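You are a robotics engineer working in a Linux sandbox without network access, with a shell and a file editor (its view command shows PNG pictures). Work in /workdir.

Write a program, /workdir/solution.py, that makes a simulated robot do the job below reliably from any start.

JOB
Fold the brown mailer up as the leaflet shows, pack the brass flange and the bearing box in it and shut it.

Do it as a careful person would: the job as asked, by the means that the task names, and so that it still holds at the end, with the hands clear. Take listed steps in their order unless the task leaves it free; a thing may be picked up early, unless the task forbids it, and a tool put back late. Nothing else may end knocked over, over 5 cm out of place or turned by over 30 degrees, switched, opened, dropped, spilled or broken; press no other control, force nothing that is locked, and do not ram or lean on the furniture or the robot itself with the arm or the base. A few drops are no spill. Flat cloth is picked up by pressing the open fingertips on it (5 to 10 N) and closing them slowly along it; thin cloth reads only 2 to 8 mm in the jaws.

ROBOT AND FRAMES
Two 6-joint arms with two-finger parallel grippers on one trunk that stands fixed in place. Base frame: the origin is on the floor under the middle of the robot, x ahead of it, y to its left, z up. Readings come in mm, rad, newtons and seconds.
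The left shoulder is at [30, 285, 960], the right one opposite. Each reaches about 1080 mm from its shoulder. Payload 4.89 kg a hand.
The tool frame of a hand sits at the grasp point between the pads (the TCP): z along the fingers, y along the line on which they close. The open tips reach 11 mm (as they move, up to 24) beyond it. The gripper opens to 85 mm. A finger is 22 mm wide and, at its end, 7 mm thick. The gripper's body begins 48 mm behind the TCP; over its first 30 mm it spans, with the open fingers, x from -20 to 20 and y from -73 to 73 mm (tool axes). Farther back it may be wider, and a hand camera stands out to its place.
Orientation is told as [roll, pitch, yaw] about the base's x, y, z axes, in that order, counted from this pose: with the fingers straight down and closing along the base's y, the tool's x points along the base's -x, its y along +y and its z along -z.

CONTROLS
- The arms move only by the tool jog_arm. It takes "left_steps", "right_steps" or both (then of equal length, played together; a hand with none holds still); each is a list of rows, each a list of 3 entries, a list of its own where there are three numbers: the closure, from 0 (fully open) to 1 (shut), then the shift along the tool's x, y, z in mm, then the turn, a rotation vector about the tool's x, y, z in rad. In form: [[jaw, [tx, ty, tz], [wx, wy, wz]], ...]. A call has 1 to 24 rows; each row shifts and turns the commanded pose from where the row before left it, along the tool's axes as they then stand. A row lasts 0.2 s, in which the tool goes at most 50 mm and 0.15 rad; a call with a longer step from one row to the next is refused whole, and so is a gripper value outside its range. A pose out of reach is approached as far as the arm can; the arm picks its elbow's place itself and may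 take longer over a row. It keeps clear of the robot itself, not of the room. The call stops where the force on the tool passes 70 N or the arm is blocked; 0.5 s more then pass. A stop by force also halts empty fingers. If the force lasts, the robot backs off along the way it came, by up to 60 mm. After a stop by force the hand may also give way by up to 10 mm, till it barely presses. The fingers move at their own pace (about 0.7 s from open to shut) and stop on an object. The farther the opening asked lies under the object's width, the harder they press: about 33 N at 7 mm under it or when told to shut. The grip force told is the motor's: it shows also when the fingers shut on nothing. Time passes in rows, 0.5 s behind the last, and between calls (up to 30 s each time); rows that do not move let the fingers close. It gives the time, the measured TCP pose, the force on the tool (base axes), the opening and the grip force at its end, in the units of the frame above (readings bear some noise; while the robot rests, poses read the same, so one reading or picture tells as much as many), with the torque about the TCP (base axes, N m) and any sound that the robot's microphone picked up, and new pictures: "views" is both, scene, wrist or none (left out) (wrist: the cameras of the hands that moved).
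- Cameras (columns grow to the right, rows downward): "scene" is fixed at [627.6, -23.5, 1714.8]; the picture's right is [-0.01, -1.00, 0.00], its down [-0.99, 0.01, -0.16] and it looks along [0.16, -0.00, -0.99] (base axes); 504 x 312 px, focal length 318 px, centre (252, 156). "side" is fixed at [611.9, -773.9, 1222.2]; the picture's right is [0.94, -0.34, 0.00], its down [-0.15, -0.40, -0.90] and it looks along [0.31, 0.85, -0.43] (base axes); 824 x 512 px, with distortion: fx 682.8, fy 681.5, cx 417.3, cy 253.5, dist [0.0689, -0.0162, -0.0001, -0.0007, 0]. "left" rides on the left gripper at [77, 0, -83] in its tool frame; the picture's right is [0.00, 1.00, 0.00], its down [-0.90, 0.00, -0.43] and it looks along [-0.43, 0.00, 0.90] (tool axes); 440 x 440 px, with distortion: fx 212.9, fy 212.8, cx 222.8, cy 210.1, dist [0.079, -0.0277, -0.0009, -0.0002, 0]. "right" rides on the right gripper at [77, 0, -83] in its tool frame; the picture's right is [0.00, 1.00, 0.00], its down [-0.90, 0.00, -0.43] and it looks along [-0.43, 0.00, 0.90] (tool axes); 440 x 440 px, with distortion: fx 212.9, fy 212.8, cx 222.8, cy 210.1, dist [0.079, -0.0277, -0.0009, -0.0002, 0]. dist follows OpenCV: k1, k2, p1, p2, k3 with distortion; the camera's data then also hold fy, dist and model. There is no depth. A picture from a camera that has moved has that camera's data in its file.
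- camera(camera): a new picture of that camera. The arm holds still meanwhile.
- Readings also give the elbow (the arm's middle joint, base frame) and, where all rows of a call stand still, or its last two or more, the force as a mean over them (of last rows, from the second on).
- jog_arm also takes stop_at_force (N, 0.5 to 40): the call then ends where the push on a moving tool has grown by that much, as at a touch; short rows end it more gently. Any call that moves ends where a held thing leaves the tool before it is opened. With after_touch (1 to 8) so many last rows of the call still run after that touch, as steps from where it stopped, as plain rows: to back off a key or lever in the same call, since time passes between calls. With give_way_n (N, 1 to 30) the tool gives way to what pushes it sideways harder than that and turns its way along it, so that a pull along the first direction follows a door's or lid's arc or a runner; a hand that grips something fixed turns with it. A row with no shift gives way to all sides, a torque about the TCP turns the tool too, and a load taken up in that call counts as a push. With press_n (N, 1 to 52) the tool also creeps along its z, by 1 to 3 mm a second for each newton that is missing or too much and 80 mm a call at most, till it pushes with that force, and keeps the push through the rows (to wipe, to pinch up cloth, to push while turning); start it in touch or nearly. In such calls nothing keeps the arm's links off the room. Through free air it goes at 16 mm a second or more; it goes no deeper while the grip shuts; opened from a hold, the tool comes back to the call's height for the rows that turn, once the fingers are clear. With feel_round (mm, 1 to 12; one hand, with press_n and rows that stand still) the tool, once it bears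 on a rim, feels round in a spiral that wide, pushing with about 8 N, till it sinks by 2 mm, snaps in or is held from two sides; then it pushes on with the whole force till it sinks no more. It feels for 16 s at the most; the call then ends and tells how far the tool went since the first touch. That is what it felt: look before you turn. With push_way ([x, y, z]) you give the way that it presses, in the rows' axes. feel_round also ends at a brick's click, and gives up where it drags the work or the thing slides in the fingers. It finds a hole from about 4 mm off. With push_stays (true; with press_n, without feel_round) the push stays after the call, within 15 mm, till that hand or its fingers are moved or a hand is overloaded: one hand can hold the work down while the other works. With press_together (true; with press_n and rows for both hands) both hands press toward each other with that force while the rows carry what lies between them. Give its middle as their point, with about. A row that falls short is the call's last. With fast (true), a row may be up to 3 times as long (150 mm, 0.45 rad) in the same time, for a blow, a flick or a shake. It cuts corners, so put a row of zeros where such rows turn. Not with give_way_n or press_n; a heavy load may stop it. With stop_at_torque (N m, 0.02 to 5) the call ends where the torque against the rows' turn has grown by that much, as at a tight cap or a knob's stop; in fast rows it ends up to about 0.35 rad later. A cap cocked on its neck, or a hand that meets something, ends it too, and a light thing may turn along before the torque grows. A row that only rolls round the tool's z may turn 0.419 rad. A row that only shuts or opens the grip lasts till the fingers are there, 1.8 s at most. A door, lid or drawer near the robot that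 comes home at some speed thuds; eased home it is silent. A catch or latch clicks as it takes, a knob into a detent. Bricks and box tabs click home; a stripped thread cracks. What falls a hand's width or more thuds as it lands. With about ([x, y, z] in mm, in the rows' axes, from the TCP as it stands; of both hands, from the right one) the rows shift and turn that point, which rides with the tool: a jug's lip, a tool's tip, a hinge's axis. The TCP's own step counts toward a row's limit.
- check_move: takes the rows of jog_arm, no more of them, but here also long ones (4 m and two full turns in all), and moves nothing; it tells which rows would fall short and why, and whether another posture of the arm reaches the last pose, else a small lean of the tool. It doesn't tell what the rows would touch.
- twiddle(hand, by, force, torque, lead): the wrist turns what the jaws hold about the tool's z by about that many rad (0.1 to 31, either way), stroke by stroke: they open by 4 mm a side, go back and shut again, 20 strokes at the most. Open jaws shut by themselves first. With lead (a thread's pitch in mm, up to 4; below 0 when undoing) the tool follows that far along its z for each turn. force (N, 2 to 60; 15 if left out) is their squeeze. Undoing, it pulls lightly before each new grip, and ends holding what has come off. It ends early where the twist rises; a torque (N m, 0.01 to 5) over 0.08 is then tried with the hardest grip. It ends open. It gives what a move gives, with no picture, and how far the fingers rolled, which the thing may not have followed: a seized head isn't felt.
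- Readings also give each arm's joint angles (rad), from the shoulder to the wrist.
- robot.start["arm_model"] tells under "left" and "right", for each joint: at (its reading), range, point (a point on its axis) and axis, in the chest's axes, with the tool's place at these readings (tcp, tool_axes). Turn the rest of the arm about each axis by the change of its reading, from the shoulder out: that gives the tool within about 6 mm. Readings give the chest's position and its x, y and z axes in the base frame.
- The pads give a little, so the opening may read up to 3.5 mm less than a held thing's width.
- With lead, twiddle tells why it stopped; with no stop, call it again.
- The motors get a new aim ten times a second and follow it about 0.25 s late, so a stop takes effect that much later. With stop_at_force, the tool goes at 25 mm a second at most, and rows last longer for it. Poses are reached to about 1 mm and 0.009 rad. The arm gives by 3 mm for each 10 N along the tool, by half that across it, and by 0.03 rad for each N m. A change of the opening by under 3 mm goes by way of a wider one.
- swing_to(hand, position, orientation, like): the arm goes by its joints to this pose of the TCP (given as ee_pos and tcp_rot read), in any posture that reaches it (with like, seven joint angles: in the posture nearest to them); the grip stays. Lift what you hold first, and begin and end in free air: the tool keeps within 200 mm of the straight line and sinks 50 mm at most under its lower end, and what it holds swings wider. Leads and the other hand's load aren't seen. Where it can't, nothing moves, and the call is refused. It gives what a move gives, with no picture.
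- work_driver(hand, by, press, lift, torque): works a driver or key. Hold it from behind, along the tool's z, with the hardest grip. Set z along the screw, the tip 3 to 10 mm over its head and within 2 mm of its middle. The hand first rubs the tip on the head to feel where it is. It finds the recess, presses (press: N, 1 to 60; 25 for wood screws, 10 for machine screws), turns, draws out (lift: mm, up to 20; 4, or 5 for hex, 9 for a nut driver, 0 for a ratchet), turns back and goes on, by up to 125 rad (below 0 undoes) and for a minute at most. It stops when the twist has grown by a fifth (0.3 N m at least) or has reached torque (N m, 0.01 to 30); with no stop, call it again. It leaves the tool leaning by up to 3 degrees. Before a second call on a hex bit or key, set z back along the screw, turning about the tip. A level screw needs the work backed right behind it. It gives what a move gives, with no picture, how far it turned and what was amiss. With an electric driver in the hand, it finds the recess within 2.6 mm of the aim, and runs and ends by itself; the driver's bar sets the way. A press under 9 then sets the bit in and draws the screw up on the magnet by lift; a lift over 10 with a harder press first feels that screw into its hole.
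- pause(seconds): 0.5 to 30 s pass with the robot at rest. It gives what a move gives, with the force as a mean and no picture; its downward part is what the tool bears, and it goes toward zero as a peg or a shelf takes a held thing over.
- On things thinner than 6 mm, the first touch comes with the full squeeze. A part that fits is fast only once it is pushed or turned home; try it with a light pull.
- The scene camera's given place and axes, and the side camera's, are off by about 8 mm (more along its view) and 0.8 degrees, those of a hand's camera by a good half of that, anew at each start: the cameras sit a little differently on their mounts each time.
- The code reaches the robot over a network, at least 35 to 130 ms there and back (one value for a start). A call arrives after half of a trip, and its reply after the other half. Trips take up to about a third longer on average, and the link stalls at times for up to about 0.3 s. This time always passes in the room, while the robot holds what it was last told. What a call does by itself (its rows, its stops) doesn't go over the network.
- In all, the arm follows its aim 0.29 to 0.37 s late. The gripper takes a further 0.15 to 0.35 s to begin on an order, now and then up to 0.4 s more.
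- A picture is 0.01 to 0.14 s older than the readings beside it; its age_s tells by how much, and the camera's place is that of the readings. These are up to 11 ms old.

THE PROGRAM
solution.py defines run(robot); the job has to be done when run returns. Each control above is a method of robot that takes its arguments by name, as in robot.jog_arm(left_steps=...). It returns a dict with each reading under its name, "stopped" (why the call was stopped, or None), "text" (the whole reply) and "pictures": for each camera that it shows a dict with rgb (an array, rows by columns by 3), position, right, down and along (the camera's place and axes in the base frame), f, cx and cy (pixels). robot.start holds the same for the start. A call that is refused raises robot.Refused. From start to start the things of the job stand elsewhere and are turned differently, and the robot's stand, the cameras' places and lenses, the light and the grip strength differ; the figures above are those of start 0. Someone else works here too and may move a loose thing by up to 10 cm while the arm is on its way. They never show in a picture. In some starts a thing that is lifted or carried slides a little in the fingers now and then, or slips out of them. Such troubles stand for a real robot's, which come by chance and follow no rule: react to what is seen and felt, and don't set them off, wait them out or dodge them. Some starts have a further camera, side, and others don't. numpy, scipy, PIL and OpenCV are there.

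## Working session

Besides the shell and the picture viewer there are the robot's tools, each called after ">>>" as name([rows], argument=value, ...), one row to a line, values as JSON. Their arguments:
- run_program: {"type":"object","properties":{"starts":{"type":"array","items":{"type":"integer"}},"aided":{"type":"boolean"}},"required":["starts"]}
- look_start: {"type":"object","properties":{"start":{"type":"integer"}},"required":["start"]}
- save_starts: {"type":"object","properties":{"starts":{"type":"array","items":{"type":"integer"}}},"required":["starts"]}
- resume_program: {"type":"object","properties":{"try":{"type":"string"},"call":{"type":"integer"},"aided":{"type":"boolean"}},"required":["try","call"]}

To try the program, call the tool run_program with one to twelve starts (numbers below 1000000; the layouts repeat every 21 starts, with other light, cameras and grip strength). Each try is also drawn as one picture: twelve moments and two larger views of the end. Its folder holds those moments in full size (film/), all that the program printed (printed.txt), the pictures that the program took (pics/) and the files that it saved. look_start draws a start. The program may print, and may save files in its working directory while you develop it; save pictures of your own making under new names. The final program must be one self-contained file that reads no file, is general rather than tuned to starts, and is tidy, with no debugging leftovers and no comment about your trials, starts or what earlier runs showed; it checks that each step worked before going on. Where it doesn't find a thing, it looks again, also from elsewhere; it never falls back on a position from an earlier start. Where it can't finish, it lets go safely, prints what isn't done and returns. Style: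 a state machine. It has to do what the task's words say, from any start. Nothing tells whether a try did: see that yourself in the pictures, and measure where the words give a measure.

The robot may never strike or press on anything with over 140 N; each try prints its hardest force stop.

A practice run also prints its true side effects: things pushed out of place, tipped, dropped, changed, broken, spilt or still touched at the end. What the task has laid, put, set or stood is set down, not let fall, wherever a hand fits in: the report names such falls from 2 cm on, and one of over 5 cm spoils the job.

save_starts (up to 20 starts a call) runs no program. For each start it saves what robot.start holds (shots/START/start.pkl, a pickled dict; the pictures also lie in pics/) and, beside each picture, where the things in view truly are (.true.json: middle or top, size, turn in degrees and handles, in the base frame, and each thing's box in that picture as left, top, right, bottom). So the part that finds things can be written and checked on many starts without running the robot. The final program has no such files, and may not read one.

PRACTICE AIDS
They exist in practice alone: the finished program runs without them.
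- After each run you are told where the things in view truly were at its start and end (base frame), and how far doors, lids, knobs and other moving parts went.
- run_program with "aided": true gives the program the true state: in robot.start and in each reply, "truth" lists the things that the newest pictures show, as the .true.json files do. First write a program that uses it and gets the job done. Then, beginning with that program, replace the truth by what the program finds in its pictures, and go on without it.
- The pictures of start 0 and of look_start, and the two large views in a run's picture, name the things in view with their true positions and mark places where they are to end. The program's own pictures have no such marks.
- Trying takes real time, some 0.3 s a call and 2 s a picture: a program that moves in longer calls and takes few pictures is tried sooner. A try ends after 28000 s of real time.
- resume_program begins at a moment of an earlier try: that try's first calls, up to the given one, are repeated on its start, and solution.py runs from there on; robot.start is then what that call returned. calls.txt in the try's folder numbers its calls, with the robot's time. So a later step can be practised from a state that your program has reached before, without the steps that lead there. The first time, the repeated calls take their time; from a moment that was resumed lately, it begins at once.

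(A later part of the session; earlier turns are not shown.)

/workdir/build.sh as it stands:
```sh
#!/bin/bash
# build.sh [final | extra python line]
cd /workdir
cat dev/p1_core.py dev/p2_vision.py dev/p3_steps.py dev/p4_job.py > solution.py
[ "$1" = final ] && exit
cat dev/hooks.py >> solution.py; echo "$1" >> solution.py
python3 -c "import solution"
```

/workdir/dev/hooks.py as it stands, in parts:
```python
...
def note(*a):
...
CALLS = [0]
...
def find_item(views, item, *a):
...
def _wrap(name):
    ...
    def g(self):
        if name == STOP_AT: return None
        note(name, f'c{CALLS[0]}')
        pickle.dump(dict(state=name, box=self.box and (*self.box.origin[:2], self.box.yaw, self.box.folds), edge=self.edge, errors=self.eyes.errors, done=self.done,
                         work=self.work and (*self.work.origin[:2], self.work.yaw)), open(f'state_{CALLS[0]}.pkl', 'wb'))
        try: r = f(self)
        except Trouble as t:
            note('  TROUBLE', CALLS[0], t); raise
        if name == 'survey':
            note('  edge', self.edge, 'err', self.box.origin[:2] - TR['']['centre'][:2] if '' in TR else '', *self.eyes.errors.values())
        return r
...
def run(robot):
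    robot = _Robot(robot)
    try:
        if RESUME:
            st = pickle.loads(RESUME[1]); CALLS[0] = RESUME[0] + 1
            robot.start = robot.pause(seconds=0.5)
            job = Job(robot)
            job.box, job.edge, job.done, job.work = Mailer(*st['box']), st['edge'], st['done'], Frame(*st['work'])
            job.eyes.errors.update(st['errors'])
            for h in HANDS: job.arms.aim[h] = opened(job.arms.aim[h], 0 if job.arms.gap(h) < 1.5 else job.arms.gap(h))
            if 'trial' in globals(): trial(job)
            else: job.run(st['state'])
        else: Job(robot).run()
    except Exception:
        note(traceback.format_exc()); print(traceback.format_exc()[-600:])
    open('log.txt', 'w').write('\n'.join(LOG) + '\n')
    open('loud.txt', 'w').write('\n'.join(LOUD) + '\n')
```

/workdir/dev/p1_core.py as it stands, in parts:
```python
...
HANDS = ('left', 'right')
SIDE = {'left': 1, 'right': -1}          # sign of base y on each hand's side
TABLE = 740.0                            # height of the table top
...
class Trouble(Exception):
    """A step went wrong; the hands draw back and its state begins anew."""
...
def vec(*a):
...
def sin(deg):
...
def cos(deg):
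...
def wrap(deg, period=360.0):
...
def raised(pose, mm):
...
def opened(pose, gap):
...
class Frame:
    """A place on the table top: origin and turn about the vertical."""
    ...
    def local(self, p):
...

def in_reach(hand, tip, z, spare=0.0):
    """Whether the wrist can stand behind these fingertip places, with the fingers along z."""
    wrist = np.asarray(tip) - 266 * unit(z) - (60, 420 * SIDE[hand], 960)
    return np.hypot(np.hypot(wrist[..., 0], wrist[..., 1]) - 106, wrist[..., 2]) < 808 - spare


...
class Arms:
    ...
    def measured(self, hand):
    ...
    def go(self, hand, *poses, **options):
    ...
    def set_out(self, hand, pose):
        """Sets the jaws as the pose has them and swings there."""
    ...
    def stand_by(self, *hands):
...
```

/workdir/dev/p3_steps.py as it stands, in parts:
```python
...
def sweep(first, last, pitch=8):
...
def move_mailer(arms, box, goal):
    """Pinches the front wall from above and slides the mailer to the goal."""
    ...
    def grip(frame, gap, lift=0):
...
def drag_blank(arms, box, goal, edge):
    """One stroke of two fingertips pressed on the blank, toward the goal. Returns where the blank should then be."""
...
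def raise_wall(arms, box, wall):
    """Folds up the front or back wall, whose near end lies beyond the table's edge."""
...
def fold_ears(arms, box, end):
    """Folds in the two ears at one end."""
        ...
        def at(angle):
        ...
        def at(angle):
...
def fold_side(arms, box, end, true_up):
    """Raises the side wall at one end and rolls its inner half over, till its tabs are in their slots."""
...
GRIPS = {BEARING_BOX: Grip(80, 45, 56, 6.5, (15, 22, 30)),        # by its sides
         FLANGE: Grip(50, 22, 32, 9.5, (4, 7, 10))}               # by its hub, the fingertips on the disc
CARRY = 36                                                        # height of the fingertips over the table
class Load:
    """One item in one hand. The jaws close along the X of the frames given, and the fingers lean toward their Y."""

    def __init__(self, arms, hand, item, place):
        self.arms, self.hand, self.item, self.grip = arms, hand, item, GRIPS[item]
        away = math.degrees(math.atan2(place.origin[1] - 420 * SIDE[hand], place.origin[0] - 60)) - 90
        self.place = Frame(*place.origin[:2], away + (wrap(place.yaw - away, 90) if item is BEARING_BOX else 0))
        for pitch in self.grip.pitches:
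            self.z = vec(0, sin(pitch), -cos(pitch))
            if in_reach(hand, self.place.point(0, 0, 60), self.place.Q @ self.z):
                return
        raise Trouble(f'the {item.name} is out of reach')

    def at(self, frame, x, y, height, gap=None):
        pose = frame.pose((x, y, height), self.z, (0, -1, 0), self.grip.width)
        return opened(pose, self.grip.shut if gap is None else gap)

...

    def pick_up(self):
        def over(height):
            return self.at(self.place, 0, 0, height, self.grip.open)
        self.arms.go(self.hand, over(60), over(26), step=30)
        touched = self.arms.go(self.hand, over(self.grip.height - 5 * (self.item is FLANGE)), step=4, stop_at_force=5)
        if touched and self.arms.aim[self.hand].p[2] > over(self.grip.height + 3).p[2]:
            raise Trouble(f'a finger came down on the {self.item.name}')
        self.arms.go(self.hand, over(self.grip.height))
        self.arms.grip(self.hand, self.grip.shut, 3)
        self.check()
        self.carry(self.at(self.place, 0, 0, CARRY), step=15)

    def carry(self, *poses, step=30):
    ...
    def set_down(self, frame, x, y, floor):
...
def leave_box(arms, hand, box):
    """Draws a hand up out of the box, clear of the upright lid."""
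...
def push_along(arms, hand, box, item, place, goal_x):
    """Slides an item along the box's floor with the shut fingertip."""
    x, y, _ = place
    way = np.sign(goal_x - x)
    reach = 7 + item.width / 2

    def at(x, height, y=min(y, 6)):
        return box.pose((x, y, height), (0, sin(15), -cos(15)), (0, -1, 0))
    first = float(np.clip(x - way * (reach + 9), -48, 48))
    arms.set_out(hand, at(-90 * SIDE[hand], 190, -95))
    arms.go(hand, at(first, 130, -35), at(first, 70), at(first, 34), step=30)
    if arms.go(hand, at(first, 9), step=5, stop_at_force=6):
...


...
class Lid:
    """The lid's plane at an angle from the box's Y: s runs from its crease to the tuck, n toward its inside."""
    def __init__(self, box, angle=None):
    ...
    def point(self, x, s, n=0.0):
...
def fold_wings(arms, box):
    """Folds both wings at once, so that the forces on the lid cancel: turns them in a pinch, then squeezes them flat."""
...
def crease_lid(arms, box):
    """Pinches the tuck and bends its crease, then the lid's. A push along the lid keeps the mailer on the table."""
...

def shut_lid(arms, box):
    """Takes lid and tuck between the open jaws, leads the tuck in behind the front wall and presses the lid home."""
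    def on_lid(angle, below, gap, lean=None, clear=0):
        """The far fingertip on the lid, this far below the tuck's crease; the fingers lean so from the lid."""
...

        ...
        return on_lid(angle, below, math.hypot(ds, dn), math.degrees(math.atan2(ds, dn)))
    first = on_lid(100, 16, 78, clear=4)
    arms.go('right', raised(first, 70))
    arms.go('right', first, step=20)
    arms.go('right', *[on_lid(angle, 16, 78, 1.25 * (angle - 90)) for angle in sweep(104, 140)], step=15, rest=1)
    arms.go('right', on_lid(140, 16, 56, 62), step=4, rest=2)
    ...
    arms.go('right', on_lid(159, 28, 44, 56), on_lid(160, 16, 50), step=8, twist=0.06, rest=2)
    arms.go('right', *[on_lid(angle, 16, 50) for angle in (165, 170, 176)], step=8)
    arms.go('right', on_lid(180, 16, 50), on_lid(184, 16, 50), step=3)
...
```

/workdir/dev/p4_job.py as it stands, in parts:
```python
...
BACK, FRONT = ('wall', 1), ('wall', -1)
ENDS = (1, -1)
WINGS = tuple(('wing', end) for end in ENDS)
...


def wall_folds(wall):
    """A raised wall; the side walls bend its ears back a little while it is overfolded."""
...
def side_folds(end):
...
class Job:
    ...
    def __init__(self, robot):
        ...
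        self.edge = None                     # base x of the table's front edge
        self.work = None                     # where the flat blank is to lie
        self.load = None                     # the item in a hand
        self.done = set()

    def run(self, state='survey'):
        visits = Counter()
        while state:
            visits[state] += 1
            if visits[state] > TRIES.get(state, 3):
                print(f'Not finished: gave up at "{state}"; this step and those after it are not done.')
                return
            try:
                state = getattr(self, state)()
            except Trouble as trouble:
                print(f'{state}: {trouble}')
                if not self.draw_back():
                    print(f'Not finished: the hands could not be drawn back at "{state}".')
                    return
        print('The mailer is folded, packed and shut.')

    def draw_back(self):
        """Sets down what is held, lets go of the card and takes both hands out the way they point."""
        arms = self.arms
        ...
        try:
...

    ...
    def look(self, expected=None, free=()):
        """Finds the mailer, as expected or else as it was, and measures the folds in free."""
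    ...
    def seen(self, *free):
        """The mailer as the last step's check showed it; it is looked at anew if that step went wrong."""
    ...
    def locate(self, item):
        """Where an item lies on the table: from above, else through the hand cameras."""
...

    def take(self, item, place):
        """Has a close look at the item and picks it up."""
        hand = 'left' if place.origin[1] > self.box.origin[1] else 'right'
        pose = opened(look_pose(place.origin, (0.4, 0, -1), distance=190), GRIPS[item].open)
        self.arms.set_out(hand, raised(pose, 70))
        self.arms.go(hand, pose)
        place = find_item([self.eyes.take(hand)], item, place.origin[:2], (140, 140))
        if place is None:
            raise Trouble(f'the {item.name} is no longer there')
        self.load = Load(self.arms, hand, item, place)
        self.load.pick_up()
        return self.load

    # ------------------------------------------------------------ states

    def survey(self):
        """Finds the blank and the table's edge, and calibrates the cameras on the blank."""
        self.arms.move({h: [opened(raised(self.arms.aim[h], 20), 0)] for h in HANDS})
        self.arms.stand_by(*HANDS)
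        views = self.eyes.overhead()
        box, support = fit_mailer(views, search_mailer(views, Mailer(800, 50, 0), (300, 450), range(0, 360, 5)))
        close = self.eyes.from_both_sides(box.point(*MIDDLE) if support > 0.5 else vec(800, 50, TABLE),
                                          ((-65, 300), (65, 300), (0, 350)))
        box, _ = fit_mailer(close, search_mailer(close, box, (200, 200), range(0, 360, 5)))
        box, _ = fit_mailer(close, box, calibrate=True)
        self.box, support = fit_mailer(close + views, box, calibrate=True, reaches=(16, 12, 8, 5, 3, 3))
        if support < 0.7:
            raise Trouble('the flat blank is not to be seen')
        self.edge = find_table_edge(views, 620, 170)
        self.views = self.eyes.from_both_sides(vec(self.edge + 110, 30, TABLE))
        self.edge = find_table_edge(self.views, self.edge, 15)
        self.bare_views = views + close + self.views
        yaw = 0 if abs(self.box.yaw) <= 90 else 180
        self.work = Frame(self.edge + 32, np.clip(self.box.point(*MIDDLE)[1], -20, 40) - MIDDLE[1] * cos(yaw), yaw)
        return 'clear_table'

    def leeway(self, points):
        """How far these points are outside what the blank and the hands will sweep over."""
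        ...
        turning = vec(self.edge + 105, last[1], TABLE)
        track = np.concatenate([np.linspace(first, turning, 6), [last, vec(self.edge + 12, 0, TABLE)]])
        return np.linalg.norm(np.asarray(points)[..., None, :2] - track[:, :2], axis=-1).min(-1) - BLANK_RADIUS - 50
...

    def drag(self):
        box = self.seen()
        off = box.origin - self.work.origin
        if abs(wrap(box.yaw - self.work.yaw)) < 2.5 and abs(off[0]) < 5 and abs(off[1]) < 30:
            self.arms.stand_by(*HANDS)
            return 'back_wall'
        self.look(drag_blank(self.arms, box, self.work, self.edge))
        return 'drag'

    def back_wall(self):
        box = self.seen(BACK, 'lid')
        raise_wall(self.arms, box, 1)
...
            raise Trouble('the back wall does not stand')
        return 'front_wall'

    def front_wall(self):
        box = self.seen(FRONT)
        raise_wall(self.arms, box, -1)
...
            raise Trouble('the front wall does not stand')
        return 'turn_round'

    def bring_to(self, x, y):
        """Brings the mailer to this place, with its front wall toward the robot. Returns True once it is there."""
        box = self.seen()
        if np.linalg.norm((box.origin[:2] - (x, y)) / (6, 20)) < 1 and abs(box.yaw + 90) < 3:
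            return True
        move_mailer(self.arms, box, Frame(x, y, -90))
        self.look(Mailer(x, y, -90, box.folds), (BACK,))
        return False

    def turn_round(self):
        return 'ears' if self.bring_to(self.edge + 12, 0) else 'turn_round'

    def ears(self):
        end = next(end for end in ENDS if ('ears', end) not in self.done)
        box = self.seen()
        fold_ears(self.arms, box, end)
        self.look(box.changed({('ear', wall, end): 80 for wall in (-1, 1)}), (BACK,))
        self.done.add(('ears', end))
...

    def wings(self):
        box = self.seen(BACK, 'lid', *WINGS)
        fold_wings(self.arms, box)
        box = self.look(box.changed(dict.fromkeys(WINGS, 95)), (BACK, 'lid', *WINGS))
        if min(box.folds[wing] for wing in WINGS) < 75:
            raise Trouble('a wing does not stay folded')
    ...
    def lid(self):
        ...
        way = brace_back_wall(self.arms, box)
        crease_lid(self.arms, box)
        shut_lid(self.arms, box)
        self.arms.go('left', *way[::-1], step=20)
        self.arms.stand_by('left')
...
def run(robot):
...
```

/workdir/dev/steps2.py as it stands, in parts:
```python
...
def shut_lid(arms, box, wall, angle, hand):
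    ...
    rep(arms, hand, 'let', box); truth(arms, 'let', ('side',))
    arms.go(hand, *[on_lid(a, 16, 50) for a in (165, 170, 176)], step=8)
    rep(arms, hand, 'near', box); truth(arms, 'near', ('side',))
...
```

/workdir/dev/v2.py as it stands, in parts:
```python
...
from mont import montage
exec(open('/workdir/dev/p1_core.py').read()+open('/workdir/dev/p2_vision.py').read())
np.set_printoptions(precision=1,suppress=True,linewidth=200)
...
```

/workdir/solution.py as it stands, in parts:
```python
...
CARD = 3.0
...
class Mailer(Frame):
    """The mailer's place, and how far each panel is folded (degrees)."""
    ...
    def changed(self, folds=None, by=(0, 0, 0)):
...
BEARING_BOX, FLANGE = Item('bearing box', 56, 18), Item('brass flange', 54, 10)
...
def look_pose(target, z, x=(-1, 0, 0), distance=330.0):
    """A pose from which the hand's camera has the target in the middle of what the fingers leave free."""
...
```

```bash
cd /workdir && python3 - <<'E'
p='/workdir/dev/p3_steps.py'; s=open(p).read()
a=s.index("    def __init__(self, arms, hand, item, place):"); b=s.index("    def at(self, frame, x, y, height, gap=None):")
s=s[:a]+'''    def __init__(self, arms, hand, item, place, box):
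        self.arms, self.hand, self.item, self.grip = arms, hand, item, GRIPS[item]
        lean = box.origin - place.origin
        if np.linalg.norm(lean) > 180:
            lean = place.origin - vec(*shoulder(hand))
        yaw = math.degrees(math.atan2(lean[1], lean[0])) - 90
        self.place = Frame(*place.origin[:2], yaw + (wrap(place.yaw - yaw, 90) if item is BEARING_BOX else 0))
        for pitch in self.grip.pitches:
            self.z = vec(0, sin(pitch), -cos(pitch))
            if in_reach(hand, self.place.point(0, 0, 70), self.place.Q @ self.z):
                return
        raise Trouble(f'the {item.name} is out of reach')

'''+s[b:]
s=s.replace('''    """One item in one hand. The jaws close along the X of the frames given, and the fingers lean toward their Y."""
''','''    """One item in one hand. The jaws close along the X of the frames given, and the fingers lean toward their Y.

    For the pick-up they lean away from the shoulder, or toward the mailer if the item lies close beside it.
    """
''')
s=s.replace('''    def pick_up(self):
        def over(height):
            return self.at(self.place, 0, 0, height, self.grip.open)
        self.arms.go(self.hand, over(60), over(26), step=30)
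        touched = self.arms.go(self.hand, over(self.grip.height - 5 * (self.item is FLANGE)), step=4, stop_at_force=5)
        if touched and self.arms.aim[self.hand].p[2] > over(self.grip.height + 3).p[2]:
            raise Trouble(f'a finger came down on the {self.item.name}')
        self.arms.go(self.hand, over(self.grip.height))
''','''    def over(self, height, back=0):
        return self.at(self.place, 0, -back, height, self.grip.open)

    def pick_up(self):
        self.arms.go(self.hand, self.over(60), step=30)
        touched = self.arms.go(self.hand, self.over(self.grip.height - 5 * (self.item is FLANGE)), step=4, stop_at_force=5)
        if touched and self.arms.aim[self.hand].p[2] > self.over(self.grip.height + 3).p[2]:
            raise Trouble(f'a finger came down on the {self.item.name}')
        self.arms.go(self.hand, self.over(self.grip.height))
''')
s=s.replace("    reach = 7 + item.width / 2\n","    reach = 9 + item.width / 2\n")
s=s.replace("first = float(np.clip(x - way * (reach + 9), -48, 48))","first = x - way * (reach + 7)")
s=s.replace("def shut_lid(arms, box):","def shut_lid(arms, box, angle):")
s=s.replace('''    first = on_lid(100, 16, 78, clear=4)
''','''    first = on_lid(angle - 4, 16, 78, 1.25 * (angle - 96), clear=4)
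''').replace("[on_lid(angle, 16, 78, 1.25 * (angle - 90)) for angle in sweep(104, 140)]","[on_lid(a, 16, 78, 1.25 * (a - 90)) for a in sweep(angle, 140)]")
s=s.replace("*[on_lid(angle, 16, 50) for angle in (165, 170, 176)]","*[on_lid(a, 16, 50) for a in (165, 170, 176)]")
open(p,'w').write(s)

p='/workdir/dev/p1_core.py'; s=open(p).read()
s=s.replace('''def in_reach(hand''','''def shoulder(hand):
    return vec(60, 420 * SIDE[hand], 960)


def in_reach(hand''').replace("- (60, 420 * SIDE[hand], 960)","- shoulder(hand)")
open(p,'w').write(s)
p='/workdir/dev/p3_steps.py'; s=open(p).read()
s=s.replace("vec(*shoulder(hand))","shoulder(hand)")
open(p,'w').write(s)

p='/workdir/dev/p4_job.py'; s=open(p).read()
s=s.replace("""TRIES = {'clear_table': 7, 'drag': 20, 'pack': 12, 'ears': 5, 'sides': 5}      # 3 for the other states
""","""MOST_VISITS, MOST_TROUBLES = 20, 6       # for each state
""")
a=s.index("    def run(self, state"); b=s.index("    def draw_back(self):")
s=s[:a]+'''    def run(self, state='survey'):
        visits, troubles = Counter(), Counter()
        while state:
            visits[state] += 1
            if visits[state] > MOST_VISITS or troubles[state] >= MOST_TROUBLES:
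                print(f'Not finished: gave up at "{state}"; this step and those after it are not done.')
                return
            try:
                state = getattr(self, state)()
            except Trouble as trouble:
                print(f'{state}: {trouble}')
                troubles[state] += 1
                if not self.draw_back():
                    print(f'Not finished: the hands could not be drawn back at "{state}".')
                    return
        print('The mailer is folded, packed and shut.')

'''+s[b:]
a=s.index("    def take(self, item, place):"); b=s.index("    # ------------------------------------------------------------ states")
s=s[:a]+'''    def take(self, item, place):
        """Looks at the item from near and from right over it, and picks it up."""
        hand = 'left' if place.origin[1] > self.box.origin[1] else 'right'
        pose = opened(look_pose(place.origin, (0.4, -0.25 * SIDE[hand], -1), distance=220), GRIPS[item].open)
        self.arms.set_out(hand, raised(pose, 40))
        load = None
        for _ in range(4):
            self.arms.go(hand, pose, step=30)
            last, place = place, find_item([self.eyes.take(hand)], item, place.origin[:2], (140, 140))
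            if place is None:
                raise Trouble(f'the {item.name} is no longer there')
            settled = load and np.linalg.norm(place.origin - last.origin) < 8
            load = Load(self.arms, hand, item, place, self.box)
            if settled:
                self.load = load
                load.pick_up()
                return load
            pose = load.over(80, 25)
        raise Trouble(f'the {item.name} does not lie still')

    def lies_at(self, goal, slack=1):
        box = self.seen()
        return np.all(np.abs([*(box.origin - goal.origin)[:2], wrap(box.yaw - goal.yaw)]) < slack * vec(5, 25, 2.5))

    def bring_to(self, goal, state, then):
        if self.lies_at(goal):
            return then
        move_mailer(self.arms, self.box, goal)
        self.look(Mailer(*goal.origin[:2], goal.yaw, self.box.folds), (BACK,))
        return state

'''+s[b:]
a=s.index("    def drag(self):"); b=s.index("    def wings(self):")
s=s[:a]+'''    def drag(self):
        if self.lies_at(self.work):
            self.arms.stand_by(*HANDS)
            return 'back_wall'
        self.look(drag_blank(self.arms, self.box, self.work, self.edge))
        return 'drag'

    def back_wall(self):
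        box = self.seen(BACK, 'lid')
        if box.folds[BACK] < 10 and not self.lies_at(self.work, 2):
            return 'drag'
        raise_wall(self.arms, box, 1)
        if self.look(box.changed(wall_folds(1)), (BACK, 'lid')).folds[BACK] < 72:
            raise Trouble('the back wall does not stand')
        return 'front_wall'

    def front_wall(self):
        box = self.seen(FRONT)
        raise_wall(self.arms, box, -1)
        if self.look(box.changed(wall_folds(-1)), (FRONT, BACK)).folds[FRONT] < 72:
            raise Trouble('the front wall does not stand')
        return 'turn_round'

    def turn_round(self):
        return self.bring_to(self.at_edge, 'turn_round', 'ears')

    def ears(self):
        end = next((end for end in ENDS if ('ears', end) not in self.done), None)
        if end is None:
            return 'sides'
        if not self.lies_at(self.at_edge, 2.5):
            return 'turn_round'
        fold_ears(self.arms, self.box, end)
        self.look(self.box.changed({('ear', wall, end): 82 for wall in (-1, 1)}), (BACK,))
        self.done.add(('ears', end))
        return 'ears'

    def sides(self):
        end = next((end for end in ENDS if ('side', end) not in self.done), None)
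        if end is None:
            return 'move_in'
        if not self.lies_at(self.at_edge, 2.5):
            return 'turn_round'
        clicks = self.arms.clicks
        fold_side(self.arms, self.box, end, true_up=end == ENDS[0])
        box = self.look(self.box.changed(side_folds(end) | {BACK: 86, FRONT: 87}), (BACK, ('outer', end)))
        if box.folds['outer', end] < 80:
            raise Trouble('the side wall has sprung back')
        if self.arms.clicks < clicks + 2 and ('pressed', end) not in self.done:
            self.done.add(('pressed', end))
            raise Trouble('the tabs were not heard to click home')
        self.done.add(('side', end))
        return 'sides'

    def move_in(self):
        return self.bring_to(self.on_table, 'move_in', 'pack')

    def pack(self):
        """The bearing box is set down near the middle and pushed to the left; the flange goes beside it."""
        box = self.seen(BACK, 'lid', *WINGS)
        if not self.lies_at(self.on_table, 2.5):
            return 'move_in'
        for item, drop_x, goal_x in (BEARING_BOX, -10, -35), (FLANGE, 27, 27):
            place = find_item(self.views, item, box.origin[:2], (60, 85), CARD)
            if place is None:
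                self.put_in(item, drop_x)
            elif (goal_x - box.local(place.origin)[0]) * np.sign(goal_x) > 5:
                push_along(self.arms, 'left', box, item, box.local(place.origin), goal_x)
            else:
                continue
            self.look(free=(BACK, 'lid', *WINGS))
            return 'pack'
        return 'wings'

    def put_in(self, item, x):
        """Carries the item low over the table, round the lid's wing, and lifts it only over the side wall."""
        box = self.box
        load = self.take(item, self.locate(item))
        at_x, at_y, _ = box.local(load.place.origin)
        end, y = -SIDE[load.hand], 3
        if end * at_x < 215:
            load.carry(load.at(Frame(*box.point(215 * end, at_y, 0)[:2], load.place.yaw), 0, 0, CARRY))
        load.carry(*[load.at(box, *point) for point in (
            (215 * end, -5, CARRY), (175 * end, -5, CARRY), (150 * end, -5, 86), (x, -5, 86), (x, y, 60))])
        load.set_down(box, x, y, CARD)
        self.load = None
        leave_box(self.arms, load.hand, box)

'''+s[b:]
s=s.replace('''        box = self.seen(BACK, 'lid', *WINGS)
        fold_wings(self.arms, box)''','''        box = self.seen(BACK, 'lid', *WINGS)
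        if not self.lies_at(self.on_table, 2.5):
            return 'move_in'
        fold_wings(self.arms, box)''')
s=s.replace('''        crease_lid(self.arms, box)
        shut_lid(self.arms, box)
''','''        if box.folds['lid'] < 15:
            crease_lid(self.arms, box)
        shut_lid(self.arms, box, float(np.clip(Lid(box).angle, 104, 140)))
''')
s=s.replace('''        self.work = None                     # where the flat blank is to lie
''','''        self.work = None                     # where the mailer lies while its front and back walls are raised,
        self.at_edge = None                  # while its sides are folded,
        self.on_table = None                 # and while it is packed and shut
''')
s=s.replace('''        return 'clear_table'

    def leeway''','''        self.at_edge, self.on_table = Frame(self.edge + 12, 0, -90), Frame(self.edge + 58, -30, -90)
        return 'clear_table'

    def leeway''')
s=s.replace("[last, vec(self.edge + 12, 0, TABLE)]","[last, self.at_edge.origin]")
open(p,'w').write(s)
p='dev/hooks.py'; s=open(p).read()
s=s.replace("""            job.eyes.errors.update""","""            job.at_edge, job.on_table = Frame(job.edge + 12, 0, -90), Frame(job.edge + 58, -30, -90)
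            job.eyes.errors.update""")
s=s.replace("""            note('  TROUBLE', CALLS[0], t); raise""","""            note('  TROUBLE', CALLS[0], str(t)[:70], *[self.box.local(self.arms.measured(h).p) for h in HANDS if self.box]); raise""")
open(p,'w').write(s)
E
./build.sh ""; python3 -m pyflakes solution.py 2>/dev/null | head
```

```text
(no output)
```

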